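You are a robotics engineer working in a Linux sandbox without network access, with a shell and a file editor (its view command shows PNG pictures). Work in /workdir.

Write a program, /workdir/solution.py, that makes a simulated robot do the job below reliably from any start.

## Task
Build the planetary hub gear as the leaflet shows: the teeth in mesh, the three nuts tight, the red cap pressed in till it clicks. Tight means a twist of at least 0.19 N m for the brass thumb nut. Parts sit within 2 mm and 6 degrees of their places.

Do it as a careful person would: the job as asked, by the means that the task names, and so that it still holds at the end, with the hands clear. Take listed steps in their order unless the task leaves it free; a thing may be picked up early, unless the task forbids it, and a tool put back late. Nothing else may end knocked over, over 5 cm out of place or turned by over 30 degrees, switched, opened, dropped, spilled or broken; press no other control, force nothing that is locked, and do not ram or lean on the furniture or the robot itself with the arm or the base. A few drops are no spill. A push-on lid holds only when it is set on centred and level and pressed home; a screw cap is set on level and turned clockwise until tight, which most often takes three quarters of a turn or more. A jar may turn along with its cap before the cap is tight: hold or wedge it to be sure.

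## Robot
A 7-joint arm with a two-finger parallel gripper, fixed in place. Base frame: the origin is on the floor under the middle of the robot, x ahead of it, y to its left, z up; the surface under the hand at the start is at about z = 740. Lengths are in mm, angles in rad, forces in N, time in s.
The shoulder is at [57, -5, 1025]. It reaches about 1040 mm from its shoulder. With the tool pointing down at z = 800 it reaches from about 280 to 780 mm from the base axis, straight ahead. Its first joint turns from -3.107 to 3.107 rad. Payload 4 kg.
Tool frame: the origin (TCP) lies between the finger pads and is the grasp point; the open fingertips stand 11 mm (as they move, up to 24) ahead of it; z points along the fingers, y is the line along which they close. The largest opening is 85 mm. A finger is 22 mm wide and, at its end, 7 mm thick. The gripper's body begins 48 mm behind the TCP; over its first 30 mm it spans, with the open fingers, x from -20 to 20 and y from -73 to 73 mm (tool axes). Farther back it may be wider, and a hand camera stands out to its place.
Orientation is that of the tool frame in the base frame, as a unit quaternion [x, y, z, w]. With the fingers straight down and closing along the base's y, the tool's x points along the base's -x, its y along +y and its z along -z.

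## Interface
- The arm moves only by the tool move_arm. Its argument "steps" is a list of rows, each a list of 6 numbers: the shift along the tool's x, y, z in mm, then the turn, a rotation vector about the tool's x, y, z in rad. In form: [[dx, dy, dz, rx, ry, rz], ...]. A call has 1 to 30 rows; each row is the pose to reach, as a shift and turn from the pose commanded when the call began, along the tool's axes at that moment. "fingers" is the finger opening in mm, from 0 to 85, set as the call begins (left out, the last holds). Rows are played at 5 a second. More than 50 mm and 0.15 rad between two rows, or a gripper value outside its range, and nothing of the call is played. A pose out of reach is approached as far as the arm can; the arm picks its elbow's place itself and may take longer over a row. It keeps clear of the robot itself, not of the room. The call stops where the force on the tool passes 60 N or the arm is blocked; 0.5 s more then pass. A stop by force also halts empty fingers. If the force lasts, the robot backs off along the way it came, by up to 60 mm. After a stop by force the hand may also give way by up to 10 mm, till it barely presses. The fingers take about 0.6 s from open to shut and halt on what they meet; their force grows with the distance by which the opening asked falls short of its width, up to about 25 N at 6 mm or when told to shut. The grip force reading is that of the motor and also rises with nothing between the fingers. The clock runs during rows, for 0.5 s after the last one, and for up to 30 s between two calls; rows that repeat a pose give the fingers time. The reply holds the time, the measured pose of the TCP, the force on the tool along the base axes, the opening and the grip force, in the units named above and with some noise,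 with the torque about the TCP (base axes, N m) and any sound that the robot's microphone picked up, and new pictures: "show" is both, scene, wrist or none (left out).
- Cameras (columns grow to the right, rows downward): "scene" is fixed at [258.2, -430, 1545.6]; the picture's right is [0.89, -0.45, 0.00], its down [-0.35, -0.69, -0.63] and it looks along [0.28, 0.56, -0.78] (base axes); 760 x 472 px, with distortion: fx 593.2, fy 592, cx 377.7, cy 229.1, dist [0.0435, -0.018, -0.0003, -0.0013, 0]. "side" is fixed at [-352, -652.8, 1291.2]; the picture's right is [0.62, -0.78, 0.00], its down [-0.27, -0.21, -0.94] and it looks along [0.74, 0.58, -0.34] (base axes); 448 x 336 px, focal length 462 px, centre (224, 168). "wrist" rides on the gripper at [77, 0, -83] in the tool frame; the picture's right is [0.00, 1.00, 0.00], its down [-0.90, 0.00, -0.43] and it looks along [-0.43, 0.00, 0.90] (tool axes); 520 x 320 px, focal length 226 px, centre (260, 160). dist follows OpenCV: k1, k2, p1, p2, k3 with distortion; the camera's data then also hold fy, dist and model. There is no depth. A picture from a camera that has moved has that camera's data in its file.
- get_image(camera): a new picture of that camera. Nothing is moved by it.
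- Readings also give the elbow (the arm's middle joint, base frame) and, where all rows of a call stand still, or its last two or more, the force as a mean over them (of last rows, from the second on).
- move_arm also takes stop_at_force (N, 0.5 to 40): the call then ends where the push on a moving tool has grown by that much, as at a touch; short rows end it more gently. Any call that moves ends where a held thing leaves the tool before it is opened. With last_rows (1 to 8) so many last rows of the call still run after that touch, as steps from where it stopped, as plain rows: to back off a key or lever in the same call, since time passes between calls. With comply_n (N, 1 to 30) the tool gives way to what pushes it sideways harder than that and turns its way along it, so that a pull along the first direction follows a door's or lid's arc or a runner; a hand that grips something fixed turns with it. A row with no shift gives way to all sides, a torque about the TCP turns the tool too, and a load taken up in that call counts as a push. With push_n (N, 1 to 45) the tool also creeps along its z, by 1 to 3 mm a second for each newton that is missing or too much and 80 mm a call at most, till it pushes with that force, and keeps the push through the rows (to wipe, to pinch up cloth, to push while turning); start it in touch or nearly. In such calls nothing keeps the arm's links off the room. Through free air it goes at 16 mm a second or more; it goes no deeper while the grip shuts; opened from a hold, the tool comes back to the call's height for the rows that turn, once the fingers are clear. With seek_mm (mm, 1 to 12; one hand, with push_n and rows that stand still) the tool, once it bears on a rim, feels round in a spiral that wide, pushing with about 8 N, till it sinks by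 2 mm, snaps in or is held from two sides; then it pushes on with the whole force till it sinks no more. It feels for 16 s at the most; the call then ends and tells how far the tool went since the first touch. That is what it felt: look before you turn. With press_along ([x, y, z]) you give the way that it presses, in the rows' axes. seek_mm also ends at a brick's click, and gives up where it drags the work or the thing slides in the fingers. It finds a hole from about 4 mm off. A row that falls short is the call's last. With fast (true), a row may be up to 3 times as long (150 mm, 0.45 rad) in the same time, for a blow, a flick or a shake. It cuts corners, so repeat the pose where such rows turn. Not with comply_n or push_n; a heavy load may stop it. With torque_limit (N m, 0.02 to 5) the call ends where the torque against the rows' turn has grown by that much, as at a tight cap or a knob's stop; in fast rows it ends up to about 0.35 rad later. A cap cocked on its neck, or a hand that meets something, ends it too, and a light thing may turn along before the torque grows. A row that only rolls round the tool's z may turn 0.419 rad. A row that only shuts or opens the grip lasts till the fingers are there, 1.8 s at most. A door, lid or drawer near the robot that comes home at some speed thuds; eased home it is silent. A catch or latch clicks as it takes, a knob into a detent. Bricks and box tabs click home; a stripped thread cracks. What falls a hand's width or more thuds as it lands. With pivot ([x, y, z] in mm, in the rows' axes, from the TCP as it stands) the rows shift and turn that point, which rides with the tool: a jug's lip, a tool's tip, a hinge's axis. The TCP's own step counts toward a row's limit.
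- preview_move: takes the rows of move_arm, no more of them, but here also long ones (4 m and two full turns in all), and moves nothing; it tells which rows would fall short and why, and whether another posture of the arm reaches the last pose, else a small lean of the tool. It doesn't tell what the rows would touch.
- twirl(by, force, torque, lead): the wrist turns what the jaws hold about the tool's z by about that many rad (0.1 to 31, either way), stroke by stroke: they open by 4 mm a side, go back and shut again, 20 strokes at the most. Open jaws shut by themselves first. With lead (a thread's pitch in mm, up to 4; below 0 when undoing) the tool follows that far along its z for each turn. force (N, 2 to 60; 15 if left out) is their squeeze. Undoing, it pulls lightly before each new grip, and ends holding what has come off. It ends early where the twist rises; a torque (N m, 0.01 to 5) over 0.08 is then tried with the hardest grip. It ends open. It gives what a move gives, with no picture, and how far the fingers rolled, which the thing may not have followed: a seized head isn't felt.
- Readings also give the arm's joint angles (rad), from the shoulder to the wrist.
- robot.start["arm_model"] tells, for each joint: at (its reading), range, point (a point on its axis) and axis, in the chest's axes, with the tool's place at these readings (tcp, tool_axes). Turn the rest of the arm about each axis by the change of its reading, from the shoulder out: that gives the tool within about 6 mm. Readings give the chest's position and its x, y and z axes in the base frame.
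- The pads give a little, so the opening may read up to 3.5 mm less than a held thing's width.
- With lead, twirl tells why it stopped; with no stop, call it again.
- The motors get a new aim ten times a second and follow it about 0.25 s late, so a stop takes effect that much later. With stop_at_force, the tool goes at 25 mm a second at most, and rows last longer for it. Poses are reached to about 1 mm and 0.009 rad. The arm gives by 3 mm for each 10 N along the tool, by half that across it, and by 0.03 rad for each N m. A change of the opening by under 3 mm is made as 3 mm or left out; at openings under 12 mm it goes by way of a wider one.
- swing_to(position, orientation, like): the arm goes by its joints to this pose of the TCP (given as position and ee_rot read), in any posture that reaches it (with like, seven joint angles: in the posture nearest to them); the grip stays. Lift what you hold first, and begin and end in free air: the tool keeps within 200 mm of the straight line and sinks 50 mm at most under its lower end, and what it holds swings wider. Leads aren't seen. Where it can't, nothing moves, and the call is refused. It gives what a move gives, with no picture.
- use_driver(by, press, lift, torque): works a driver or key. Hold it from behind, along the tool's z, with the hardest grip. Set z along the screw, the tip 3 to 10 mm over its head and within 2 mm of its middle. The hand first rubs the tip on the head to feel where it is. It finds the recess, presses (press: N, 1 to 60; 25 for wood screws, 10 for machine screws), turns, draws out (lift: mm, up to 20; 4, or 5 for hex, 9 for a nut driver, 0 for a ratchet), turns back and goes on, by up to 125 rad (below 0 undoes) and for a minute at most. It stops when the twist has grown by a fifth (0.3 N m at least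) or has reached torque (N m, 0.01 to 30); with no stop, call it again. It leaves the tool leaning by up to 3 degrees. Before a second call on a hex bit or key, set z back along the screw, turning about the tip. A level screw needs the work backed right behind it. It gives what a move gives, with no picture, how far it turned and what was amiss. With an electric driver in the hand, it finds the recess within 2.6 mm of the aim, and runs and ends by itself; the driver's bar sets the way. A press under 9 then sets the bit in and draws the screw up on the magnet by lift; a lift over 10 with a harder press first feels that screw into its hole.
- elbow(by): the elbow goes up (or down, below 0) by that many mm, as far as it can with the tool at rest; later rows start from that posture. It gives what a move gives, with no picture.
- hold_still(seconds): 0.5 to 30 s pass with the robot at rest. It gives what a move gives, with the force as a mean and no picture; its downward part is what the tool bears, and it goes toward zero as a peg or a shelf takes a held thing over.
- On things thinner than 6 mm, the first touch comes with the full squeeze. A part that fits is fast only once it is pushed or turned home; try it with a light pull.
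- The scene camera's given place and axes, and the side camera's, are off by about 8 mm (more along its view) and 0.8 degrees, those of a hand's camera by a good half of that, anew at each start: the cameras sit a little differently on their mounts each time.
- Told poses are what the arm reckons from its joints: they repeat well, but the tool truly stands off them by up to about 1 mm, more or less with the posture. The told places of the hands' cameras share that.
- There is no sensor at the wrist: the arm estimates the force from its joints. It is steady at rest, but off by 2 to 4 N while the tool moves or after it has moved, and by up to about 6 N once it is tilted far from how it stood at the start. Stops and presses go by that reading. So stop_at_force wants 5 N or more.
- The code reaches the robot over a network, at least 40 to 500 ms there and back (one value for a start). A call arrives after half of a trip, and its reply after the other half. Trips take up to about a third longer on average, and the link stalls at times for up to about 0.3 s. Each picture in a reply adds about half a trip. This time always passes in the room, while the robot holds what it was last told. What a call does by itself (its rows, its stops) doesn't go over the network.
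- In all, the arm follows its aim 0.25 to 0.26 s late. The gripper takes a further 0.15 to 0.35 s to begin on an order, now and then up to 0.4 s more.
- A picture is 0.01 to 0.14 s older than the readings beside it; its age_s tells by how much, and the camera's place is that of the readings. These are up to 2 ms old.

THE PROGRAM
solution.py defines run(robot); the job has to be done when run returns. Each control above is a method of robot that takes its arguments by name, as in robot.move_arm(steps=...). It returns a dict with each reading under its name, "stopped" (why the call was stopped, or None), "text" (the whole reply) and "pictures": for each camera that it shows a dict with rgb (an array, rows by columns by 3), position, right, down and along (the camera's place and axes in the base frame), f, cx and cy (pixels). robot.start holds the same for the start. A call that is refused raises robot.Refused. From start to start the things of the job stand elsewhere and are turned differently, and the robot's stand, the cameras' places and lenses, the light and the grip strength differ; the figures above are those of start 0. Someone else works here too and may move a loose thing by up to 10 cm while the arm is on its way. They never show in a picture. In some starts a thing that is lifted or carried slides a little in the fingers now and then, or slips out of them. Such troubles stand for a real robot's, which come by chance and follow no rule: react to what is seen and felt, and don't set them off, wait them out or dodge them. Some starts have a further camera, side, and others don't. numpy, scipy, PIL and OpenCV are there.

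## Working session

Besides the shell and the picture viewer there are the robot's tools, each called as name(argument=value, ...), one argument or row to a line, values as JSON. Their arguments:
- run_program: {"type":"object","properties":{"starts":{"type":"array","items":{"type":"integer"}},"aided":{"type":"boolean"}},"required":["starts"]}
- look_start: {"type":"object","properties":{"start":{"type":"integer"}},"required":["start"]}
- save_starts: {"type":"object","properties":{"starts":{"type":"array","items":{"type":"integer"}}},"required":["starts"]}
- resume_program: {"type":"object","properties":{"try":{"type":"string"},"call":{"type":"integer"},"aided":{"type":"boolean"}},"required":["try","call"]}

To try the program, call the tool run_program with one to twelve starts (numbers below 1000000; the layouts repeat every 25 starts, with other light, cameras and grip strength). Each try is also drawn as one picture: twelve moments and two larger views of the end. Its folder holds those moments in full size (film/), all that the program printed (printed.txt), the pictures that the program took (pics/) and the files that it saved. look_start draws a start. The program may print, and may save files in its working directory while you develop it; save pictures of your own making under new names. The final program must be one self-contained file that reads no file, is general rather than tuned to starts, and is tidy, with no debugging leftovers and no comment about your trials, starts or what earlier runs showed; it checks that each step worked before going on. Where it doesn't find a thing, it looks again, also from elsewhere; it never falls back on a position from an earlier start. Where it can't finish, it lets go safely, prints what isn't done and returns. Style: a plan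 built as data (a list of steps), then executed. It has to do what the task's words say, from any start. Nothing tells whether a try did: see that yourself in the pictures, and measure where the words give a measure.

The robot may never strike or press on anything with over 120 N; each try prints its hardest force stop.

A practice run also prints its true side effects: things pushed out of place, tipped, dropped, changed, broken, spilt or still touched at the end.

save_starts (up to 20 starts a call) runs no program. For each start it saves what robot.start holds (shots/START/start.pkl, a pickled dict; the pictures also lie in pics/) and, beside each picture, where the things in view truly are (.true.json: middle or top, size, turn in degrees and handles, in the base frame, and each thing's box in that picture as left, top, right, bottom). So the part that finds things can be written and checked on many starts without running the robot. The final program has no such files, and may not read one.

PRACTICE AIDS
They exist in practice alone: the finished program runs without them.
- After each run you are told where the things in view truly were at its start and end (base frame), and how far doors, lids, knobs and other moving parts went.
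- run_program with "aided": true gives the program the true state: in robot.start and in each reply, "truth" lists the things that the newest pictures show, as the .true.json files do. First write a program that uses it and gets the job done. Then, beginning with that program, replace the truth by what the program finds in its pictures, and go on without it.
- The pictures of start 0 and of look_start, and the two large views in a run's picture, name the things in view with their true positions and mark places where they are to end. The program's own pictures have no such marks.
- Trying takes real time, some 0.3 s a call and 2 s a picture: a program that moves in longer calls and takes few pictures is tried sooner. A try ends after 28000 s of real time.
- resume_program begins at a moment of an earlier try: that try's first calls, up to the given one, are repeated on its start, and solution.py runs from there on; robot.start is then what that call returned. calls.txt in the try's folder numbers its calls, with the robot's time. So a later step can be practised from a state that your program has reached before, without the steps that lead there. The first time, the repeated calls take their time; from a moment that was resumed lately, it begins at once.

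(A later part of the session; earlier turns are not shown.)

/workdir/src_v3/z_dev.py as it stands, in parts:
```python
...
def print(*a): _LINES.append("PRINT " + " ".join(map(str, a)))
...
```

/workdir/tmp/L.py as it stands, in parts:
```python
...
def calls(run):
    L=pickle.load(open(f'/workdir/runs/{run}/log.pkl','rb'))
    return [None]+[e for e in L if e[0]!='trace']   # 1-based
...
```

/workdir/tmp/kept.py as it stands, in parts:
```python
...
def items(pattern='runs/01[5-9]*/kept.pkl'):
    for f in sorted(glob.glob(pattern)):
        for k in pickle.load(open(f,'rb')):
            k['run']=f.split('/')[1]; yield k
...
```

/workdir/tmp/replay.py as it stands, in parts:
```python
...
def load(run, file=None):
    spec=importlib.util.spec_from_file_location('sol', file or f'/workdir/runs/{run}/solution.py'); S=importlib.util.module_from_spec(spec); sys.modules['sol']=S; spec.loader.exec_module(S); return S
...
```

```bash
cd /workdir; grep -n -A400 "STEP put the cover" runs/020_start29/trace.txt | cut -c1-230 | head -50
```

```text
211:[547] STEP put the cover on t 1009.0 cpu 28.3
212-[550] HIGH [ 0.4  0.9 -0.2  1.3  0.1  1.   0.1] [ 0.7  0.1 -0.1  2.1  0.   0.8 -0. ]
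213-[566] stock nut2.2@453,23 cap2.0@552,-75 nut2.5@716,-72 nut2.5@738,148
214-[566] strays 0.80@685,655
215-[572] LOCATE cover 1.42 [685. 655.] [703.8 677.6  11.5] [0. 0. 1.] ([703.0, 678.0, 9.0], 0, -160.0)
216-[578] LOCATE cover 0.55 [704. 678.] [704.9 680.1  11.5] [0.04 0.08 1.  ] ([703.0, 678.0, 9.0], 0, -160.0)
217-[584] LOCATE cover 0.53 [602. 274.] [604.  278.5  47.5] [0.15 0.08 0.98] ([703.0, 678.0, 9.0], 0, -160.0)
218-[590] LOCATE cover 0.29 [535.  19.] [549.6  31.   29. ] [-0.23 -0.45  0.87] ([703.0, 678.0, 9.0], 0, -160.0)
219-[596] LOCATE cover 0.3 [525. 110.] [536.4 139.9  26. ] [-0.32  0.28  0.91] ([703.0, 678.0, 9.0], 0, -160.0)
220-[602] LOCATE cover 0.18 [490. 508.] [534.4 460.2  26. ] [-0.4  -0.13  0.91] ([703.0, 678.0, 9.0], 0, -160.0)
221-[608] LOCATE cover 0.27 [533. 431.] [534.9 453.6  32. ] [-0.55 -0.17  0.82] ([703.0, 678.0, 9.0], 0, -160.0)
222-[611] HIGH [ 0.7  0.9  0.1  1.1 -0.1  1.1  0.2] [ 0.5  0.1 -0.   2.1 -0.   0.8  0. ]
223-[627] stock nut2.2@453,23 cap2.0@552,-75 nut2.5@717,-71 nut2.4@738,147
224-[627] strays 0.66@680,660
225-[633] LOCATE cover 1.41 [680. 660.] [704.2 678.8  10. ] [0. 0. 1.] ([703.0, 678.0, 9.0], 0, -160.0)
226-[639] LOCATE cover 0.53 [704. 679.] [704.2 678.8  11.5] [0. 0. 1.] ([703.0, 678.0, 9.0], 0, -160.0)
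227-[645] LOCATE cover 0.54 [602. 274.] [604.  278.5  47.5] [0.15 0.08 0.98] ([703.0, 678.0, 9.0], 0, -160.0)
228-[651] LOCATE cover 0.29 [535.  19.] [551.   30.8  31. ] [-0.23 -0.45  0.87] ([703.0, 678.0, 9.0], 0, -160.0)
229-[657] LOCATE cover 0.31 [525. 110.] [536.4 141.4  26. ] [-0.32  0.28  0.91] ([703.0, 678.0, 9.0], 0, -160.0)
230-[663] LOCATE cover 0.23 [490. 508.] [505.4 511.5  37. ] [-0.64  0.    0.77] ([703.0, 678.0, 9.0], 0, -160.0)
231-[669] LOCATE cover 0.27 [533. 431.] [541.4 445.4  33. ] [-0.41 -0.28  0.87] ([703.0, 678.0, 9.0], 0, -160.0)
232-[669] TROUBLE no cover was found
233-PRINT While trying to put the cover on: no cover was found
234:[669] STEP put the cover on t 1197.4 cpu 39.4
235-[672] HIGH [ 0.7  0.9  0.2  1.1 -0.2  1.2  0.2] [ 0.7  0.1 -0.1  2.1  0.   0.8 -0. ]
236-[690] stock nut2.3@453,23 cap2.0@552,-75 nut2.5@716,-71 nut2.5@738,147
237-[690] strays 0.80@685,655
238-[696] LOCATE cover 1.41 [685. 655.] [703.8 677.6  11.5] [0. 0. 1.] ([703.0, 678.0, 9.0], 0, -160.0)
239-[702] LOCATE cover 0.54 [704. 678.] [704.9 680.1  11.5] [0.04 0.08 1.  ] ([703.0, 678.0, 9.0], 0, -160.0)
240-[708] LOCATE cover 0.53 [602. 274.] [604.  278.5  47.5] [0.15 0.08 0.98] ([703.0, 678.0, 9.0], 0, -160.0)
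241-[714] LOCATE cover 0.28 [535.  19.] [551.   30.8  32. ] [-0.23 -0.45  0.87] ([703.0, 678.0, 9.0], 0, -160.0)
242-[720] LOCATE cover 0.3 [525. 110.] [536.4 139.8  29. ] [-0.32  0.28  0.91] ([703.0, 678.0, 9.0], 0, -160.0)
243-[726] LOCATE cover 0.21 [490. 508.] [503.8 513.1  33.5] [-0.48 -0.13  0.87] ([703.0, 678.0, 9.0], 0, -160.0)
244-[732] LOCATE cover 0.27 [533. 431.] [541.4 445.5  32. ] [-0.41 -0.28  0.87] ([703.0, 678.0, 9.0], 0, -160.0)
245-[735] HIGH [ 0.6  0.9  0.1  1.1 -0.1  1.1  0.2] [ 0.5  0.1 -0.1  2.1  0.   0.8 -0. ]
246-[751] stock nut2.3@453,23 cap2.0@552,-75 nut2.6@738,147 nut2.4@717,-71
247-[751] strays 0.66@675,665
248-[757] LOCATE cover 1.37 [675. 665.] [704.5 678.4  10. ] [0. 0. 1.] ([703.0, 678.0, 9.0], 0, -160.0)
249-[763] LOCATE cover 0.54 [705. 678.] [704.5 678.4  10.5] [0. 0. 1.] ([703.0, 678.0, 9.0], 0, -160.0)
250-[769] LOCATE cover 0.53 [602. 274.] [604.  278.5  47.5] [0.15 0.08 0.98] ([703.0, 678.0, 9.0], 0, -160.0)
251-[775] LOCATE cover 0.29 [535.  19.] [549.6  30.8  29. ] [-0.23 -0.45  0.87] ([703.0, 678.0, 9.0], 0, -160.0)
252-[781] LOCATE cover 0.3 [525. 110.] [534.9 139.9  29. ] [-0.41  0.28  0.87] ([703.0, 678.0, 9.0], 0, -160.0)
253-[787] LOCATE cover 0.19 [490. 508.] [534.4 466.4  27. ] [-0.42 -0.04  0.91] ([703.0, 678.0, 9.0], 0, -160.0)
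254-[793] LOCATE cover 0.28 [533. 431.] [541.4 445.4  32. ] [-0.41 -0.28  0.87] ([703.0, 678.0, 9.0], 0, -160.0)
255-[793] TROUBLE no cover was found
256-PRINT While trying to put the cover on: no cover was found
257:[793] STEP put the cover on t 1393.0 cpu 50.6
258-[796] HIGH [ 0.7  0.9  0.1  1.1 -0.1  1.1  0.2] [ 0.7  0.1 -0.1  2.1  0.   0.8 -0. ]
259-[812] stock nut2.4@453,23 cap2.0@552,-75 nut2.5@738,148 nut2.5@716,-71
260-[812] strays 0.80@685,655
```

```bash
cd /workdir; for s in 37 39; do echo == $s; grep -A400 "STEP press the cap" runs/020_start$s/trace.txt | cut -c1-230 | head -42; done
```

```text
== 37
[553] STEP press the cap in t 1083.2 cpu 27.7
[555] measure cap [343.58 102.81   0.  ] [-0.8  1. ] 1.0 1.0
[558] grip cap [-0.17  0.01 23.5 ] 30.0 30.5 [-1.6, 0.5, 1.6] 0.0 0.0 0.0
[562] carrier [-0.007  0.004  0.001] 0.87
[564] lowered cap 0.49 [-0.13  0.35] [0.2, 0.4, 3.6]
[565] SOUND snap
[568] touched 0.8
[568] captop 73.3 ['snap']
[569] press 16 73.3 ['snap']
[571] reaim [2.  1.2 2.9] 0.015 [1.8, 0.5, 3.2]
[573] reaim [2.  1.  2.8] 0.011 [3.8, 2.4, 7.6]
[575] reaim [1.7 0.9 2.7] 0.019 [6.1, 1.2, 11.5]
[575] TROUBLE the hand does not get to its place
PRINT While trying to press the cap in: the hand does not get to its place
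[575] STEP press the cap in t 1121.7 cpu 27.9
[577] reaim [-5.7 -3.1 -8.3] 0.033 [1.0, 0.4, 0.3]
[583] LOCATE cap 1.75 [466. 318.] [465.4 318.   67.5] [ 0.  0. -1.] None
[586] grip cap [ 1.07  0.47 19.86] 29.6 30.9 [1.2, -0.9, 2.0] -0.67 -0.52 1.05
[588] SOUND pop
[590] INJECTED cap False [588.8, 240.2, 820.7] 30.0
[590] TROUBLE a move ended early (stopped in row 1: the held thing left the tool)
PRINT While trying to press the cap in: a move ended early (stopped in row 1: the held thing left the tool)
[592] STOPPED stopped in row 7: the force on the tool passed its limit at 64 N (the readings are from after the stop); the commanded pose is now the measured one [590.5, 236.3, 820.0]
[592] TROUBLE a move ended early (stopped in row 7: the force on the tool passed its limit at 64 N (the readings are from after the stop); the commanded pose is now the measured one)
PRINT While trying to press the cap in: a move ended early (stopped in row 7: the force on the tool passed its limit at 64 N (the readings are from after the stop); the commanded pose is now the measured one)
[594] STOPPED stopped in row 7: the force on the tool passed its limit at 62 N (the readings are from after the stop); the commanded pose is now the measured one [593.1, 233.3, 819.3]
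[594] TROUBLE a move ended early (stopped in row 7: the force on the tool passed its limit at 62 N (the readings are from after the stop); the commanded pose is now the measured one)
PRINT While trying to press the cap in: a move ended early (stopped in row 7: the force on the tool passed its limit at 62 N (the readings are from after the stop); the commanded pose is now the measured one)
[596] STOPPED stopped in row 7: the force on the tool passed its limit at 60 N (the readings are from after the stop); the commanded pose is now the measured one [591.0, 228.9, 808.0]
[596] TROUBLE a move ended early (stopped in row 7: the force on the tool passed its limit at 60 N (the readings are from after the stop); the commanded pose is now the measured one)
PRINT While trying to press the cap in: a move ended early (stopped in row 7: the force on the tool passed its limit at 60 N (the readings are from after the stop); the commanded pose is now the measured one)
[599] TROUBLE something is in the hand's way
PRINT While trying to press the cap in: something is in the hand's way
[602] TROUBLE something is in the hand's way
PRINT While trying to press the cap in: something is in the hand's way
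[605] TROUBLE something is in the hand's way
PRINT While trying to press the cap in: something is in the hand's way
PRINT Withdrawing: something is in the hand's way
PRINT Withdrawing: something is in the hand's way
PRINT Withdrawing: something is in the hand's way
PRINT Not done: press the cap in; start nut 1 on its stud
== 39
[309] STEP press the cap in t 537.0 cpu 9.9
[311] measure cap [618.96 202.45   0.  ] [ 0.  -0.1] 1.0 1.0
[314] grip cap [ 0.21 -0.12 23.5 ] 29.9 21.2 [1.5, 0.8, 0.2] 0.0 0.0 0.0
[318] INJECTED cap False [498.7, 266.7, 842.7] 0.0
[318] TROUBLE a move ended early (stopped in row 1: the held thing left the tool)
PRINT While trying to press the cap in: a move ended early (stopped in row 1: the held thing left the tool)
[319] STEP press the cap in t 551.6 cpu 10.1
[325] LOCATE cap 2.07 [517. 257.] [574.8 207.2   7. ] [0. 0. 1.] None
[331] LOCATE cap 2.09 [575. 207.] [574.8 206.4   6.5] [0. 0. 1.] None
[333] measure cap [575.4  206.68   0.  ] [0.6 0.3] 1.0 1.0
[336] grip cap [-0.14 -0.19 23.6 ] 29.7 21.9 [1.2, -1.0, 0.7] 0.0 0.0 0.0
[340] INJECTED cap False [455.1, 274.4, 843.0] 0.0
[340] TROUBLE a move ended early (stopped in row 1: the held thing left the tool)
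PRINT While trying to press the cap in: a move ended early (stopped in row 1: the held thing left the tool)
[341] STEP press the cap in t 583.6 cpu 13.5
[347] LOCATE cap 2.15 [472. 265.] [523.8 235.8  10. ] [0.04 0.08 1.  ] None
[353] LOCATE cap 2.15 [524. 236.] [523.8 235.8  10. ] [0. 0. 1.] None
[355] measure cap [524.06 235.84   0.  ] [0.2 0. ] 1.0 1.0
[358] grip cap [ 0.04 -0.5  23.2 ] 29.7 22.1 [2.8, 0.2, 0.1] 1.3 0.0 0.0
[362] carrier [ 0.203 -0.035 -0.001] 0.98
[364] lowered cap 0.5 [0.41 0.23] [0.8, 0.7, 4.6]
[365] SOUND snap
[368] touched 0.8
[368] captop 73.3 ['snap']
[369] press 16 73.3 ['snap']
[371] reaim [2.8 1.1 2.6] 0.015 [5.9, 1.7, 5.8]
[373] reaim [1.7 0.8 2.4] 0.021 [6.4, 2.0, 8.7]
[375] reaim [-4.3 -1.4 -5.4] 0.024 [1.8, -0.5, 1.0]
[375] TROUBLE the hand does not get to its place
PRINT While trying to press the cap in: the hand does not get to its place
[375] STEP press the cap in t 635.4 cpu 16.9
[381] LOCATE cap 1.74 [474. 314.] [473.9 314.5  67.5] [ 0.  0. -1.] None
[384] grip cap [ 1.04 -0.24 19.8 ] 29.7 21.5 [0.2, 0.1, 1.2] -0.65 -0.52 1.05
[387] TROUBLE something is in the hand's way
PRINT While trying to press the cap in: something is in the hand's way
[389] STOPPED stopped in row 6: the force on the tool passed its limit at 64 N (the readings are from after the stop); the commanded pose is now the measured one [606.9, 294.8, 820.2]
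[389] TROUBLE a move ended early (stopped in row 6: the force on the tool passed its limit at 64 N (the readings are from after the stop); the commanded pose is now the measured one)
PRINT While trying to press the cap in: a move ended early (stopped in row 6: the force on the tool passed its limit at 64 N (the readings are from after the stop); the commanded pose is now the measured one)
[391] STOPPED stopped in row 7: the force on the tool passed its limit at 65 N (the readings are from after the stop); the commanded pose is now the measured one [608.4, 295.7, 820.4]
[391] TROUBLE a move ended early (stopped in row 7: the force on the tool passed its limit at 65 N (the readings are from after the stop); the commanded pose is now the measured one)
PRINT While trying to press the cap in: a move ended early (stopped in row 7: the force on the tool passed its limit at 65 N (the readings are from after the stop); the commanded pose is now the measured one)
[393] STOPPED stopped in row 7: the force on the tool passed its limit at 63 N (the readings are from after the stop); the commanded pose is now the measured one [608.6, 295.6, 820.4]
```

```bash
cd /workdir; cat tmp/L.py | head -40; python3 - <<'P'
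import sys; sys.path.insert(0,'tmp')
from L import *
import numpy as np
for run,a,b in (('020_start37',560,590),('020_start39',362,386)):
    C=calls(run)
    print(run)
    for i in range(a,b):
        k,kw,r=C[i-1]
        print(i,k,{x:(y if x!='steps' else (y[0],np.round(y[1],2).tolist())) for x,y in kw.items()},r['position'],np.round(r['joint angles'],2).tolist(),r['contact_force'],str(r['stopped'])[:30])
P
```

```text
import pickle, numpy as np, cv2, sys
sys.path.insert(0,'/workdir')
np.set_printoptions(suppress=True, linewidth=200, precision=3)
def calls(run):
    L=pickle.load(open(f'/workdir/runs/{run}/log.pkl','rb'))
    return [None]+[e for e in L if e[0]!='trace']   # 1-based
def pic(C,n):
    for k in range(n,0,-1):
        p=C[k][2].get('pictures') or {}
        if 'wrist' in p: return p['wrist']
def grid(ims,n,file,scale=1):
    ims=[cv2.resize(np.uint8(np.clip(i,0,255)),None,fx=scale,fy=scale,interpolation=cv2.INTER_CUBIC) for i in ims]
    h=max(i.shape[0] for i in ims); w=max(i.shape[1] for i in ims)
    ims=[cv2.copyMakeBorder(i,0,h-i.shape[0],0,w-i.shape[1],cv2.BORDER_CONSTANT) for i in ims]
    while len(ims)%n: ims.append(np.zeros_like(ims[0]))
    cv2.imwrite(file,np.vstack([np.hstack(ims[i:i+n]) for i in range(0,len(ims),n)])[...,::-1])
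020_start37
560 move_arm {'steps': (5, [-0.06, -0.02, -17.99, -0.0, -0.0, 0.0])} [343.8, 102.8, 790.5] [0.41, 0.49, 0.09, 2.32, -0.14, 0.34, 0.15] [-0.2, 0.3, -3.5] None
561 move_arm {'steps': (9, [134.85, -146.9, -52.35, -0.0, -0.0, -0.25])} [420.5, 286.8, 841.8] [0.75, 0.6, 0.12, 1.75, -0.09, 0.8, 0.0] [-1.5, -1.3, -0.7] None
562 move_arm {'steps': (1, [-0.04, -0.05, -0.18, 0.0, 0.0, 0.0])} [420.5, 286.7, 842.1] [0.75, 0.6, 0.12, 1.75, -0.09, 0.8, 0.0] [-1.7, -1.5, -1.0] None
563 move_arm {'steps': (1, [0.0, 0.0, 0.0, 0.0, 0.0, 0.0]), 'show': 'wrist'} [420.5, 286.7, 842.1] [0.75, 0.6, 0.12, 1.75, -0.09, 0.8, 0.0] [-1.5, -1.6, -1.1] None
564 move_arm {'steps': (3, [55.14, -0.08, -2.64, 0.0, 0.0, -0.0])} [466.1, 318.3, 844.8] [0.74, 0.7, 0.12, 1.54, -0.09, 0.91, 0.01] [-1.2, -1.5, -2.3] None
565 move_arm {'steps': (14, [-0.08, -0.02, 19.92, 0.0, 0.0, -0.0]), 'stop_at_force': 7.0} [465.6, 318.4, 827.2] [0.73, 0.72, 0.11, 1.56, -0.1, 0.87, 0.02] [0.2, 0.4, 3.6] None
566 move_arm {'steps': (1, [0.0, 0.0, 0.0, 0.0, 0.0, 0.0]), 'fingers': 33.2} [466.0, 318.5, 825.4] [0.73, 0.72, 0.11, 1.56, -0.1, 0.87, 0.02] [-0.5, 0.3, 1.2] None
567 move_arm {'steps': (4, [0.0, 0.0, -24.0, 0.0, 0.0, 0.0])} [465.9, 318.1, 849.1] [0.73, 0.69, 0.11, 1.54, -0.09, 0.92, 0.01] [-0.5, -1.7, -1.1] None
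568 move_arm {'steps': (1, [-0.21, -0.01, 6.89, -0.0, 0.0, -0.0]), 'fingers': 0.0} [465.7, 317.7, 842.2] [0.72, 0.7, 0.11, 1.55, -0.09, 0.9, 0.01] [-1.4, -1.6, 0.9] None
569 move_arm {'steps': (12, [0.01, -0.05, 11.98, -0.0, 0.0, -0.0]), 'stop_at_force': 6.0} [465.5, 317.8, 837.1] [0.72, 0.7, 0.1, 1.55, -0.09, 0.89, 0.01] [-1.9, -0.6, 0.9] stopped in row 10: the force o
570 move_arm {'steps': (11, [0.08, -0.03, 10.6, -0.0, 0.0, -0.0]), 'stop_at_force': 16} [465.6, 317.9, 837.1] [0.72, 0.7, 0.1, 1.55, -0.09, 0.89, 0.01] [-0.7, -0.6, 0.9] stopped in row 11: the force o
571 move_arm {'steps': (2, [-24.99, -0.01, 2.92, -0.0, 0.0, -0.0])} [447.0, 305.1, 837.1] [0.74, 0.66, 0.11, 1.66, -0.08, 0.83, 0.0] [1.8, 0.7, 2.7] None
572 move_arm {'steps': (1, [0.0, 0.0, 0.0, 0.0, 0.0, 0.0])} [447.0, 305.0, 837.1] [0.74, 0.66, 0.11, 1.65, -0.08, 0.83, 0.0] [1.8, 0.5, 3.2] None
573 move_arm {'steps': (1, [-2.37, -0.21, 2.88, 0.0, -0.01, -0.0])} [447.0, 304.8, 837.0] [0.73, 0.66, 0.1, 1.65, -0.08, 0.83, 0.01] [4.0, 2.3, 8.0] None
574 move_arm {'steps': (1, [0.0, 0.0, 0.0, 0.0, 0.0, 0.0])} [447.0, 304.8, 837.0] [0.73, 0.66, 0.1, 1.65, -0.08, 0.83, 0.01] [3.8, 2.4, 7.6] None
575 move_arm {'steps': (1, [-2.25, -0.37, 2.79, -0.0, -0.01, 0.0])} [446.7, 304.7, 836.9] [0.73, 0.65, 0.1, 1.66, -0.09, 0.82, 0.01] [6.2, 1.3, 11.8] None
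576 move_arm {'steps': (1, [0.0, 0.0, 0.0, 0.0, 0.0, 0.0])} [446.7, 304.7, 836.9] [0.73, 0.65, 0.1, 1.66, -0.09, 0.82, 0.01] [6.1, 1.2, 11.5] None
577 move_arm {'steps': (4, [-22.41, -77.39, 10.3, -0.0, -0.01, -0.07]), 'fingers': 0} [378.7, 353.1, 818.0] [0.88, 0.68, 0.08, 1.7, -0.07, 0.8, -0.1] [1.1, 0.5, 0.2] None
578 move_arm {'steps': (1, [0.0, 0.0, 0.0, 0.0, 0.0, 0.0])} [379.0, 353.1, 818.4] [0.88, 0.68, 0.08, 1.7, -0.08, 0.8, -0.1] [1.0, 0.4, 0.3] None
579 move_arm {'steps': (2, [6.26, 1.08, -8.45, 0.0, 0.02, -0.0]), 'fingers': 0} [384.7, 355.6, 826.8] [0.88, 0.66, 0.08, 1.69, -0.07, 0.8, -0.1] [-1.6, -1.6, -2.0] None
580 move_arm {'steps': (1, [0.0, 0.0, 0.0, 0.0, 0.0, 0.0]), 'show': 'wrist'} [384.7, 355.9, 826.9] [0.88, 0.66, 0.08, 1.69, -0.07, 0.8, -0.1] [-1.0, -0.7, -1.1] None
581 move_arm {'steps': (4, [30.13, 79.78, -16.06, -0.0, 0.0, 0.0]), 'fingers': 0} [457.6, 311.9, 842.6] [0.71, 0.68, 0.07, 1.58, -0.06, 0.88, 0.06] [-1.1, -0.8, -0.9] None
582 move_arm {'steps': (1, [0.0, 0.0, 0.0, 0.0, 0.0, 0.0]), 'show': 'wrist'} [457.6, 311.9, 842.7] [0.71, 0.68, 0.08, 1.59, -0.06, 0.88, 0.06] [-1.0, -0.6, -0.9] None
583 move_arm {'steps': (4, [-30.01, 80.06, 15.91, -0.0, 0.0, 0.0]), 'fingers': 0} [483.3, 229.8, 826.3] [0.54, 0.66, 0.07, 1.69, -0.05, 0.79, 0.21] [0.4, -2.2, -1.9] None
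584 move_arm {'steps': (1, [0.0, 0.0, 0.0, 0.0, 0.0, 0.0]), 'show': 'wrist'} [483.5, 230.1, 826.8] [0.54, 0.66, 0.07, 1.69, -0.05, 0.79, 0.21] [0.0, -2.3, -1.8] None
585 move_arm {'steps': (9, [46.81, -74.81, -20.47, 0.17, -0.5, 0.65]), 'fingers': 39} [474.4, 317.7, 846.9] [0.56, 1.03, 0.13, 0.94, -0.33, 1.65, -0.41] [-1.1, -2.2, -1.7] None
586 move_arm {'steps': (8, [11.02, -0.05, 19.37, 0.0, 0.0, 0.0]), 'stop_at_force': 8.0} [473.8, 318.3, 824.5] [0.57, 1.06, 0.16, 0.96, -0.36, 1.61, -0.38] [0.0, -0.7, 0.3] None
587 move_arm {'steps': (1, [0.0, 0.0, 0.0, 0.0, 0.0, 0.0]), 'fingers': 0} [474.3, 318.5, 825.0] [0.57, 1.06, 0.16, 0.96, -0.36, 1.6, -0.39] [1.2, -0.9, 2.0] None
588 move_arm {'steps': (5, [-8.91, 0.07, -15.68, 0.0, 0.0, 0.0])} [473.3, 318.7, 842.7] [0.57, 1.04, 0.16, 0.95, -0.36, 1.64, -0.4] [-0.7, -2.5, -7.5] None
589 move_arm {'steps': (15, [119.36, 80.02, -21.55, 0.12, 1.04, -1.34])} [585.3, 245.3, 824.0] [-0.39, 1.0, -0.83, 1.74, -0.03, 0.32, 1.27] [-11.7, 3.9, 36.3] None
020_start39
362 move_arm {'steps': (1, [0.09, 0.02, 0.06, -0.0, -0.0, 0.0])} [428.2, 283.5, 842.4] [0.68, 0.6, 0.05, 1.74, -0.04, 0.8, -0.01] [1.7, 0.3, 0.2] None
363 move_arm {'steps': (1, [0.0, 0.0, 0.0, 0.0, 0.0, 0.0]), 'show': 'wrist'} [428.2, 283.5, 842.5] [0.68, 0.6, 0.05, 1.74, -0.04, 0.8, -0.01] [1.7, 0.4, 0.3] None
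364 move_arm {'steps': (3, [55.15, 0.21, -2.49, -0.0, -0.0, 0.0])} [474.0, 313.9, 844.4] [0.68, 0.7, 0.05, 1.53, -0.04, 0.92, -0.01] [2.0, -0.5, 0.0] None
365 move_arm {'steps': (14, [0.07, -0.11, 19.9, 0.0, 0.0, 0.0]), 'stop_at_force': 7.0} [474.4, 314.7, 826.9] [0.68, 0.73, 0.05, 1.54, -0.04, 0.88, -0.01] [0.8, 0.7, 4.6] None
366 move_arm {'steps': (1, [0.0, 0.0, 0.0, 0.0, 0.0, 0.0]), 'fingers': 33.2} [474.4, 314.7, 825.0] [0.68, 0.73, 0.05, 1.54, -0.04, 0.87, -0.01] [2.3, 1.6, 0.6] None
367 move_arm {'steps': (4, [0.0, 0.0, -24.0, 0.0, 0.0, 0.0])} [474.0, 315.2, 849.4] [0.68, 0.7, 0.05, 1.52, -0.04, 0.93, -0.01] [1.1, 0.6, 1.2] None
368 move_arm {'steps': (1, [-0.05, 0.12, 6.7, -0.0, 0.0, 0.0]), 'fingers': 0.0} [474.1, 314.4, 842.0] [0.68, 0.7, 0.05, 1.53, -0.04, 0.91, -0.01] [1.0, -1.1, 2.3] None
369 move_arm {'steps': (12, [0.0, -0.02, 11.94, -0.0, 0.0, 0.0]), 'stop_at_force': 6.0} [473.9, 314.3, 837.1] [0.68, 0.71, 0.05, 1.53, -0.04, 0.9, -0.01] [0.8, 0.0, 3.2] stopped in row 11: the force o
370 move_arm {'steps': (11, [0.11, -0.04, 10.6, -0.0, 0.0, 0.0]), 'stop_at_force': 16} [473.8, 314.3, 837.1] [0.68, 0.71, 0.05, 1.54, -0.04, 0.9, -0.01] [2.2, 0.5, 1.5] stopped in row 11: the force o
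371 move_arm {'steps': (2, [-24.85, -0.06, 2.92, -0.0, 0.0, 0.0])} [456.3, 301.6, 836.9] [0.68, 0.67, 0.05, 1.63, -0.04, 0.83, -0.02] [5.8, 1.9, 5.9] None
372 move_arm {'steps': (1, [0.0, 0.0, 0.0, 0.0, 0.0, 0.0])} [456.2, 301.5, 836.8] [0.68, 0.67, 0.05, 1.63, -0.04, 0.83, -0.02] [5.9, 1.7, 5.8] None
373 move_arm {'steps': (1, [-2.99, -0.64, 2.58, 0.0, -0.01, -0.01])} [455.1, 301.2, 836.6] [0.68, 0.66, 0.04, 1.64, -0.04, 0.82, -0.02] [6.6, 2.0, 8.3] None
374 move_arm {'steps': (1, [0.0, 0.0, 0.0, 0.0, 0.0, 0.0])} [455.1, 301.2, 836.6] [0.68, 0.66, 0.04, 1.64, -0.04, 0.82, -0.02] [6.4, 2.0, 8.7] None
375 move_arm {'steps': (1, [-1.92, -0.29, 2.37, 0.0, -0.01, 0.0])} [449.3, 299.2, 829.1] [0.68, 0.68, 0.04, 1.64, -0.04, 0.84, -0.02] [2.1, -0.1, 0.9] None
376 move_arm {'steps': (1, [0.0, 0.0, 0.0, 0.0, 0.0, 0.0])} [449.1, 299.0, 828.8] [0.68, 0.68, 0.04, 1.64, -0.04, 0.84, -0.02] [1.8, -0.5, 1.0] None
377 move_arm {'steps': (5, [-14.48, -76.65, 2.27, 0.0, 0.02, -0.05]), 'fingers': 0} [393.6, 354.0, 826.8] [0.83, 0.67, 0.03, 1.66, -0.03, 0.82, -0.14] [2.3, -0.2, 1.5] None
378 move_arm {'steps': (1, [0.0, 0.0, 0.0, 0.0, 0.0, 0.0]), 'show': 'wrist'} [393.7, 353.7, 827.0] [0.83, 0.67, 0.03, 1.66, -0.03, 0.82, -0.13] [2.2, -0.1, 1.5] None
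379 move_arm {'steps': (4, [29.92, 80.08, -16.1, -0.0, 0.0, 0.0]), 'fingers': 0} [465.9, 307.4, 842.2] [0.66, 0.68, 0.02, 1.57, -0.02, 0.88, 0.02] [2.3, 0.3, -0.1] None
380 move_arm {'steps': (1, [0.0, 0.0, 0.0, 0.0, 0.0, 0.0]), 'show': 'wrist'} [465.7, 307.5, 842.3] [0.66, 0.68, 0.02, 1.57, -0.02, 0.88, 0.02] [2.2, 0.3, 0.0] None
381 move_arm {'steps': (4, [-29.86, 79.73, 15.72, -0.0, -0.0, 0.0]), 'fingers': 0} [490.1, 225.6, 826.6] [0.48, 0.67, 0.01, 1.68, -0.01, 0.8, 0.18] [2.0, -0.4, 1.0] None
382 move_arm {'steps': (1, [0.0, 0.0, 0.0, 0.0, 0.0, 0.0]), 'show': 'wrist'} [490.3, 225.9, 826.9] [0.49, 0.67, 0.01, 1.67, -0.01, 0.8, 0.18] [2.0, -0.4, 1.0] None
383 move_arm {'steps': (9, [47.1, -74.94, -20.28, 0.17, -0.5, 0.64]), 'fingers': 39} [483.0, 313.8, 847.0] [0.53, 1.05, 0.08, 0.9, -0.3, 1.66, -0.43] [1.9, 0.3, -0.8] None
384 move_arm {'steps': (8, [11.01, -0.15, 19.4, 0.0, 0.0, -0.0]), 'stop_at_force': 8.0} [482.8, 314.4, 824.9] [0.53, 1.08, 0.08, 0.92, -0.3, 1.62, -0.42] [0.3, 0.7, 0.7] None
385 move_arm {'steps': (1, [0.0, 0.0, 0.0, 0.0, 0.0, 0.0]), 'fingers': 0} [482.8, 314.2, 824.9] [0.53, 1.08, 0.08, 0.92, -0.3, 1.62, -0.42] [0.2, 0.1, 1.2] None
```

```bash
cd /workdir; head -12 runs/020_start29/trace.txt | cut -c1-400; grep -h -m1 -A3 "stock" runs/*_start4/trace.txt | grep -o "cover[0-9.]*@[0-9,-]*" | head; python3 - <<'P'
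import json,glob
for s in range(25):
    for f in glob.glob(f'shots/{s}/**/*scene*.true.json',recursive=True)[:1]:
        T=json.load(open(f)); T=T if isinstance(T,list) else T.get('things',T)
        import numpy as np
        far=sorted(((np.hypot(t['centre'][0]-60,t['centre'][1]),t['name']) for t in T if 'centre' in t and 'leaflet' not in t['name']),reverse=True)[:2]
        print(s,[(round(a),b) for a,b in far])
P
```

```text
[0] STEP find the carrier t 0.0 cpu 0.3
[3] HIGH [ 1.1  0.3  0.   1.4 -0.   1.4  2. ] [ 0.6  0.1 -0.1  2.1  0.   0.8 -0. ]
[19] stock carrier2.2@603,281
[36] touched 0.1
[36] calib [  0.521   4.043  -1.38    0.006   0.002   0.011 602.444 274.204   0.038  -0.14    0.199] 740.1 0.078 [4.99 5.2  0.01]
[36] stock planet2.0@334,81 nut2.2@453,23 cap2.0@552,-75 washer1.8@535,19 washer1.8@530,65 washer1.8@525,110 sun1.9@608,13 ring2.1@645,501 washer1.8@521,157 pin1.8@490,508 pin1.8@512,469 pin1.8@533,431 sun1.2@533,173 nut2.5@717,-72 planet2.1@757,-0 planet2.1@632,401 nut2.4@738,148
[36] STEP lay the ring gear on the carrier t 69.1 cpu 4.1
[38] measure ring [645.98 514.37  -0.05] [ 0.9 13.5] 1.0 0.83
[41] grip ring [ -1.92 -56.14  18.61] 12.3 37.4 [1.9, -2.8, 0.1] 0.0 0.3 0.3
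[45] put down ring [410. 370.] 0.1 0.0 0.3 True
[49] measure ring [411.59 371.48  -0.01] [1.6 1.5] 1.0 0.89
[52] grip ring [ -0.13 -55.22  15.99] 12.0 37.9 [0.1, -0.2, 0.3] 0.0 0.0 0.0
cover1.6@704,679
cover1.6@703,678
0 [(717, 'blue carrier cover'), (694, 'planet gear')]
1 [(789, 'blue carrier cover'), (783, 'black ring gear')]
2 [(831, 'blue carrier cover'), (761, 'black ring gear')]
3 [(738, 'blue carrier cover'), (723, 'black ring gear')]
4 [(934, 'blue carrier cover'), (779, 'black ring gear')]
5 [(820, 'blue carrier cover'), (774, 'sun gear')]
6 [(827, 'blue carrier cover'), (713, 'black ring gear')]
7 [(847, 'black ring gear'), (844, 'blue carrier cover')]
8 [(752, 'black ring gear'), (717, 'planet gear')]
9 [(818, 'blue carrier cover'), (740, 'black ring gear')]
10 [(816, 'planet gear'), (763, 'black ring gear')]
11 [(821, 'sun gear'), (807, 'blue carrier cover')]
12 [(858, 'blue carrier cover'), (779, 'black ring gear')]
13 [(857, 'black ring gear'), (722, 'sun gear')]
14 [(825, 'blue carrier cover'), (745, 'black ring gear')]
15 [(767, 'black ring gear'), (747, 'brass thumb nut')]
16 [(839, 'sun gear'), (835, 'blue carrier cover')]
17 [(815, 'blue carrier cover'), (760, 'black ring gear')]
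18 [(942, 'blue carrier cover'), (748, 'black ring gear')]
19 [(746, 'black ring gear'), (741, 'brass thumb nut')]
```

```bash
cd /workdir; cat tmp/kv.py; python3 tmp/kv.py 020_start29:572 020_start29:578; for s in 25 44; do echo == $s; grep -v "PRINT\|HIGH" runs/020_start$s/trace.txt | tail -n +5 | grep -n -A400 -m1 "STEP stand pin 3" | cut -c1-200 | head -40; done
```

```text
from L import *
ims=[]
for a in sys.argv[1:]:
    run,call=a.split(':'); K=pickle.load(open(f'runs/{run}/kept.pkl','rb'))
    k=[k for k in K if k['call']==int(call)][0]
    ims+=[v['rgb'] for v in k['views']]
grid(ims,3,'tmp/a.png')
== 25
28:[92] STEP stand pin 3 in its hole t 188.6 cpu 4.1
29-[94] measure pin [528.64 345.45   0.  ] [-0.3  0.8] 1.0 1.0
30-[97] grip pin [ 0.05  0.15 33.5 ] 9.9 25.0 [0.7, -0.5, 1.8] 0.0 0.0 0.0
31-[101] INJECTED pin False [469.2, 287.0, 827.5] 0.0
32-[101] TROUBLE a move ended early (stopped in row 1: the held thing left the tool)
33-[102] STEP stand pin 3 in its hole t 204.5 cpu 4.3
34-[108] LOCATE pin 0.43 [484. 301.] [504.1 269.4   2.5] [0.04 1.   0.  ] ([515.0, 334.0, 40.0], 0, -80.0)
35-[118] reaim [-0.9 -0.6 -2.8] 0.01 [1.5, -0.9, 0.3]
36-[130] stock nut2.0@366,42 sun1.3@535,15 planet2.0@396,-102 washer2.0@546,-51 washer1.9@540,-96 washer1.9@535,-142 nut2.2@611,-244 nut2.2@696,-117 cap2.0@757,-102 sun1.9@459,-47 planet2.1@640,-92 wa
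37-[130] strays 0.09@510,220 0.11@530,45
38-[132] measure pin [514.75 261.64   0.  ] [-6.9  3.2] 0.15 1.0
39-[134] measure pin [517.9  263.15   0.  ] [-3.7  4.7] 0.2 1.0
40-[136] measure pin [524.64 309.22   0.  ] [0.1 6.8] 0.15 1.0
41-[138] measure pin [519.43 297.84   0.  ] [-5.1 -4.5] 0.2 1.0
42-[140] measure pin [528.23 340.63   0.  ] [ 0.8 -5.7] 0.5 1.0
43-[142] measure pin [531.89 342.84   0.  ] [ 4.5 -3.4] 0.4 1.0
44-[148] LOCATE pin 0.56 [530.  45.] [556.7  91.9  19.5] [ 0.66  0.75 -0.09] ([535.0, 156.0, 25.0], 0, -100.0)
45-[154] LOCATE pin 0.57 [510. 220.] [547.6 189.9  15. ] [-0.78  0.63  0.  ] ([535.0, 156.0, 25.0], 0, -100.0)
46-[160] LOCATE pin 0.56 [548. 190.] [562.1 178.2  18.5] [-0.54  0.82  0.17] ([535.0, 156.0, 25.0], 0, -100.0)
47-[166] LOCATE pin 0.48 [511. 132.] [562.7  95.6  14.5] [0.59 0.8  0.  ] ([535.0, 156.0, 25.0], 0, -100.0)
48-[172] LOCATE pin 0.47 [546. -51.] [561.3  13.1  16. ] [-0.92  0.21  0.34] ([535.0, 156.0, 25.0], 0, -100.0)
49-[178] LOCATE pin 0.48 [ 534. -142.] [ 538.  -162.4   12. ] [ 0.97  0.   -0.26] ([479.0, 141.0, 25.0], 0, -104.0)
50-[184] LOCATE pin 0.45 [526. 301.] [545.7 330.    2.5] [0.04 1.   0.  ] ([515.0, 334.0, 40.0], 0, -80.0)
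51-[203] stock nut2.2@366,42 sun2.0@460,-47 planet2.1@396,-101 washer2.0@546,-51 washer1.8@535,-142 washer2.1@541,-96 nut2.3@611,-244 washer2.2@553,-5 planet2.1@640,-92 sun1.2@557,-83 pin2.5@523,257 p
52-[203] strays 0.08@515,380 0.11@910,-140
53-[205] measure pin [527.91 251.65   0.  ] [ 4.9 -5.3] 0.15 1.0
54-[207] measure pin [517.41 247.59   0.  ] [-5.6 -9.4] 0.35 1.0
55-[209] measure pin [528.23 341.36   0.  ] [-0.4 -3.4] 0.35 1.0
56-[211] measure pin [532.22 342.43   0.  ] [ 3.6 -2.4] 0.25 1.0
57-[213] measure pin [522.04 302.28   0.  ] [-3.8  1.4] 0.1 1.0
58-[215] measure pin [525.76 304.3    0.  ] [-0.1  3.4] 0.15 1.0
59-[215] TROUBLE the leaflet is in the way
60-[215] STEP stand pin 3 in its hole t 400.9 cpu 15.0
61-[215] TROUBLE the leaflet is in the way
62-[215] STEP stand pin 3 in its hole t 400.9 cpu 15.0
63-[215] TROUBLE the leaflet is in the way
64-[215] STEP stand pin 3 in its hole t 400.9 cpu 15.0
65-[234] stock nut2.0@366,42 sun1.3@534,15 sun1.2@529,-29 planet2.1@395,-102 washer2.0@546,-50 washer1.9@540,-96 washer1.9@534,-142 nut2.4@696,-117 nut2.3@611,-244 cap2.0@757,-102 sun1.9@459,-47 plane
66-[234] strays 0.10@510,220 0.10@530,45
67-[236] measure pin [525.83 251.34   0.  ] [ 2.6 -4.7] 0.15 1.0
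== 44
```

View /workdir/tmp/a.png

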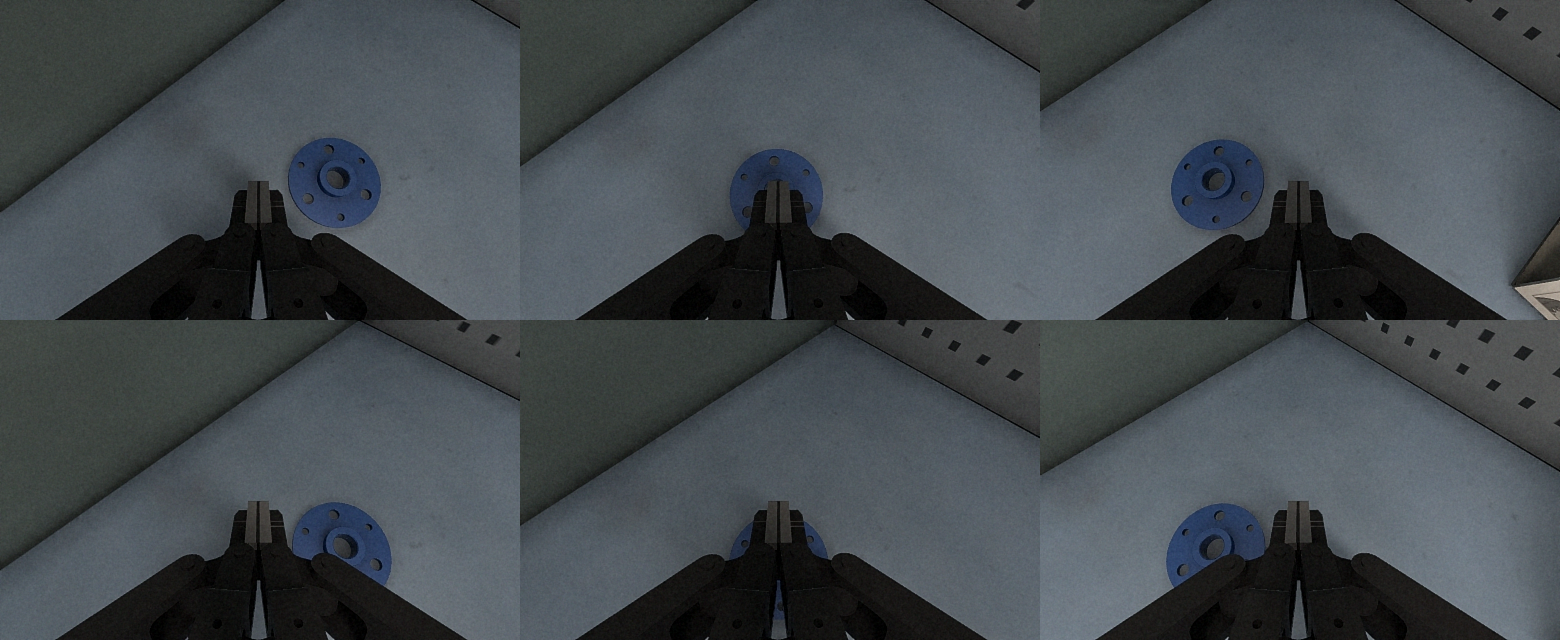

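```bash
cd /workdir; for s in 44 33 34; do echo == $s; grep -v "PRINT\|HIGH" runs/020_start$s/trace.txt | tac | grep -B400 -m1 "INJECTED" | tac | cut -c1-190 | head -44; done
```

```text
== 44
[68] INJECTED pin True [635.7, 154.1, 880.3] 0.0
[68] TROUBLE a move ended early (stopped in row 1: the held thing left the tool)
[69] STEP stand pin 1 in its hole t 132.1 cpu 4.2
[75] LOCATE pin 1.02 [617. 161.] [619.2 173.2   4. ] [-0.13  0.99  0.  ] ([618.0, 173.0, 5.0], 90, -174.0)
[77] TROUBLE the fingers met something on the way to the pin
[77] STEP stand pin 1 in its hole t 148.4 cpu 5.3
[84] LOCATE pin 1.01 [619. 173.] [619.3 173.2   4.5] [-0.13  0.99  0.  ] ([618.0, 173.0, 5.0], 90, -174.0)
[86] TROUBLE the fingers met something on the way to the pin
[86] STEP stand pin 1 in its hole t 168.7 cpu 6.4
[93] LOCATE pin 1.01 [619. 173.] [619.3 173.2   4. ] [-0.13  0.99  0.  ] ([618.0, 173.0, 5.0], 90, -174.0)
[95] TROUBLE the fingers met something on the way to the pin
[95] STEP stand pin 1 in its hole t 188.5 cpu 7.4
[114] stock pin9.0@619,173 sun1.3@490,-27 sun1.2@518,-27 nut2.2@591,-154 nut2.2@564,-257 washer2.0@509,-93 planet1.9@410,18 planet1.9@534,70 washer1.9@507,-47 washer1.8@512,-185 planet1.8@43
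[114] strays 0.08@500,80 0.16@905,350
[120] LOCATE pin 1.02 [619. 173.] [619.4 173.2   4. ] [-0.13  0.99  0.  ] ([618.0, 173.0, 5.0], 90, -174.0)
[122] TROUBLE the fingers met something on the way to the pin
[122] STEP stand pin 1 in its hole t 237.2 cpu 10.1
[141] stock pin9.0@619,173 sun1.3@490,-27 sun1.1@518,-26 nut2.3@591,-155 nut2.1@564,-257 washer2.0@509,-94 planet1.9@409,18 planet1.9@534,69 washer1.9@508,-48 planet1.8@432,-108 washer1.8@51
[141] strays 0.16@905,350
[147] LOCATE pin 1.01 [619. 173.] [619.4 173.1   4.5] [-0.13  0.99  0.  ] ([618.0, 173.0, 5.0], 90, -174.0)
[149] TROUBLE the fingers met something on the way to the pin
[149] STEP stand pin 1 in its hole t 287.7 cpu 12.8
[168] stock pin9.0@619,173 sun1.2@490,-27 sun1.2@517,-27 nut2.2@591,-155 nut2.1@564,-258 planet2.0@534,69 washer1.9@509,-93 planet1.9@410,19 washer1.9@508,-47 planet1.8@432,-108 washer1.8@51
[168] strays 0.08@500,80 0.16@905,350
[174] LOCATE pin 1.0 [619. 173.] [619.3 173.1   3.5] [-0.13  0.99  0.  ] ([618.0, 173.0, 5.0], 90, -174.0)
[176] TROUBLE the fingers met something on the way to the pin
[176] STEP stand pin 1 in its hole t 336.6 cpu 15.4
[195] stock pin9.0@619,173 sun1.3@490,-27 sun1.1@518,-27 nut2.3@591,-154 nut2.1@564,-257 washer1.9@509,-93 planet1.9@410,19 planet1.9@535,70 washer1.9@508,-47 washer1.8@511,-185 planet1.8@43
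[195] strays 0.08@500,85 0.15@905,350
[201] LOCATE pin 1.0 [619. 173.] [619.3 173.1   4. ] [-0.13  0.99  0.  ] ([618.0, 173.0, 5.0], 90, -174.0)
[203] TROUBLE the fingers met something on the way to the pin
== 33
[194] INJECTED washer False [563.4, 214.2, 821.9] 0.0
[194] TROUBLE a move ended early (stopped in row 1: the held thing left the tool)
[195] STEP slip washer 2 on t 325.3 cpu 9.4
[197] carrier [ 0.086 -0.008 -0.   ] 0.81
[197] seat washer 1 [-6.64 -0.54] 0.34 1.0
[199] carrier [0.017 0.425 0.   ] 0.89
[199] seat washer 1 [-3.15 -0.11] 0.48 1.0
[201] carrier [-0.179 -0.811  0.006] 0.74
[201] seat washer 1 [ 2.36 -2.78] 0.13 1.0
[207] LOCATE washer 2.02 [563. 194.] [562.8 214.5  44. ] [-0.15 -0.31  0.94] ([563.0, 215.0, 43.0], 21, -98.0)
[211] grip washer [-5.34 -0.53 18.06] 25.2 19.8 [-0.1, -1.1, 1.0] -2.41 0.45 0.8
[216] put down washer [470. 150.] 6.7 0.8 0.8 True
[220] measure washer [470.04 150.64   0.  ] [0.  0.6] 1.0 1.0
[224] STOPPED stopped in row 1: the held thing left the tool; the commanded pose is now the measured one [470.1, 147.8, 768.5]
[224] grip washer [-11.49  -2.73  25.48] 0.0 16.0 [-0.6, 1.0, 1.5] 0.0 0.45 0.45
[225] TROUBLE the fingers missed the washer
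[225] STEP slip washer 2 on t 377.4 cpu 10.8
[227] reaim [ 1.6 -2.5  6. ] 0.011 [0.7, -0.3, 2.3]
[229] measure washer [470.57 152.14   0.  ] [0.5 1.5] 1.0 1.0
[233] grip washer [-10.86  -0.75  23.68] 24.7 19.2 [-2.0, -1.1, 13.2] -0.26 0.45 0.45
[235] STOPPED stopped in row 2: the held thing left the tool; the commanded pose is now the measured one [469.1, 151.7, 817.0]
[235] TROUBLE a move ended early (stopped in row 2: the held thing left the tool; the commanded pose is now the measured one)
[236] STEP slip washer 2 on t 392.5 cpu 10.9
[245] LOCATE washer 2.18 [471. 152.] [469.9 153.2   1. ] [0. 0. 1.] ([470.0, 153.0, 1.0], 0, 81.0)
[247] measure washer [473.9  145.25   0.  ] [ 4. -8.] 0.0 1.0
[249] measure washer [461.9  145.25   0.  ] [-8. -8.] 0.0 1.0
[253] STOPPED stopped in row 1: the held thing left the tool; the commanded pose is now the measured one [467.9, 152.2, 766.9]
[253] grip washer [-9.74 -0.79 24.56] 0.0 16.3 [0.5, -1.3, 2.2] -0.26 0.45 0.45
[254] TROUBLE the fingers missed the washer
[254] STEP slip washer 2 on t 422.1 cpu 12.0
[256] reaim [-0.2 -0.9  5.2] 0.005 [-1.7, -2.8, 0.9]
[258] measure washer [462.56 145.25   0.  ] [-7.3 -8. ] 0.0 1.0
[260] measure washer [474.56 152.58   0.  ] [ 4.7 -0.7] 0.0 1.0
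[269] LOCATE washer 2.15 [470. 153.] [505.6  97.8   1. ] [0. 0. 1.] ([506.0, 98.0, 1.0], 0, 81.0)
[275] LOCATE washer 2.18 [506.  98.] [505.6  97.8   1. ] [0. 0. 1.] ([506.0, 98.0, 1.0], 0, 81.0)
[277] measure washer [505.59  97.87   0.  ] [0.  0.1] 1.0 1.0
[281] grip washer [-10.99  -0.36  23.95] 24.5 19.1 [-2.5, -3.8, 13.4] -0.52 0.45 0.45
[282] STOPPED stopped in row 3: the held thing left the tool; the commanded pose is now the measured one [504.6, 98.3, 771.3]
[282] TROUBLE a move ended early (stopped in row 3: the held thing left the tool; the commanded pose is now the measured one)
[283] STEP slip washer 2 on t 465.7 cpu 14.0
[292] LOCATE washer 2.19 [506.  98.] [507.2  99.6   1. ] [0. 0. 1.] ([507.0, 99.0, 1.0], 0, 83.0)
[294] measure washer [506.96  99.75   0.  ] [-0.3  0.1] 1.0 1.0
[298] grip washer [-11.14  -0.39  25.76] 4.1 2.5 [-0.6, -2.1, 15.3] -0.78 0.45 0.45
[299] TROUBLE the fingers missed the washer
== 34
[300] INJECTED cover False [576.9, 103.6, 837.7] 0.0
[300] TROUBLE a move ended early (stopped in row 1: the held thing left the tool)
[301] STEP put the cover on t 621.8 cpu 7.2
[303] reaim [2.8 2.  8.1] 0.012 [1.9, 0.6, 13.1]
[305] TROUBLE something is in the hand's way
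[305] STEP put the cover on t 625.6 cpu 7.2
[307] TROUBLE something is in the hand's way
[307] STEP put the cover on t 627.4 cpu 7.2
[309] TROUBLE something is in the hand's way
[309] STEP put the cover on t 629.2 cpu 7.2
[311] TROUBLE something is in the hand's way
[311] STEP put the cover on t 631.0 cpu 7.3
[313] TROUBLE something is in the hand's way
[313] STEP put the cover on t 632.8 cpu 7.3
[315] TROUBLE something is in the hand's way
[318] reaim [-4.1 -1.8 -9.3] 0.019 [-0.6, 0.2, -0.9]
```

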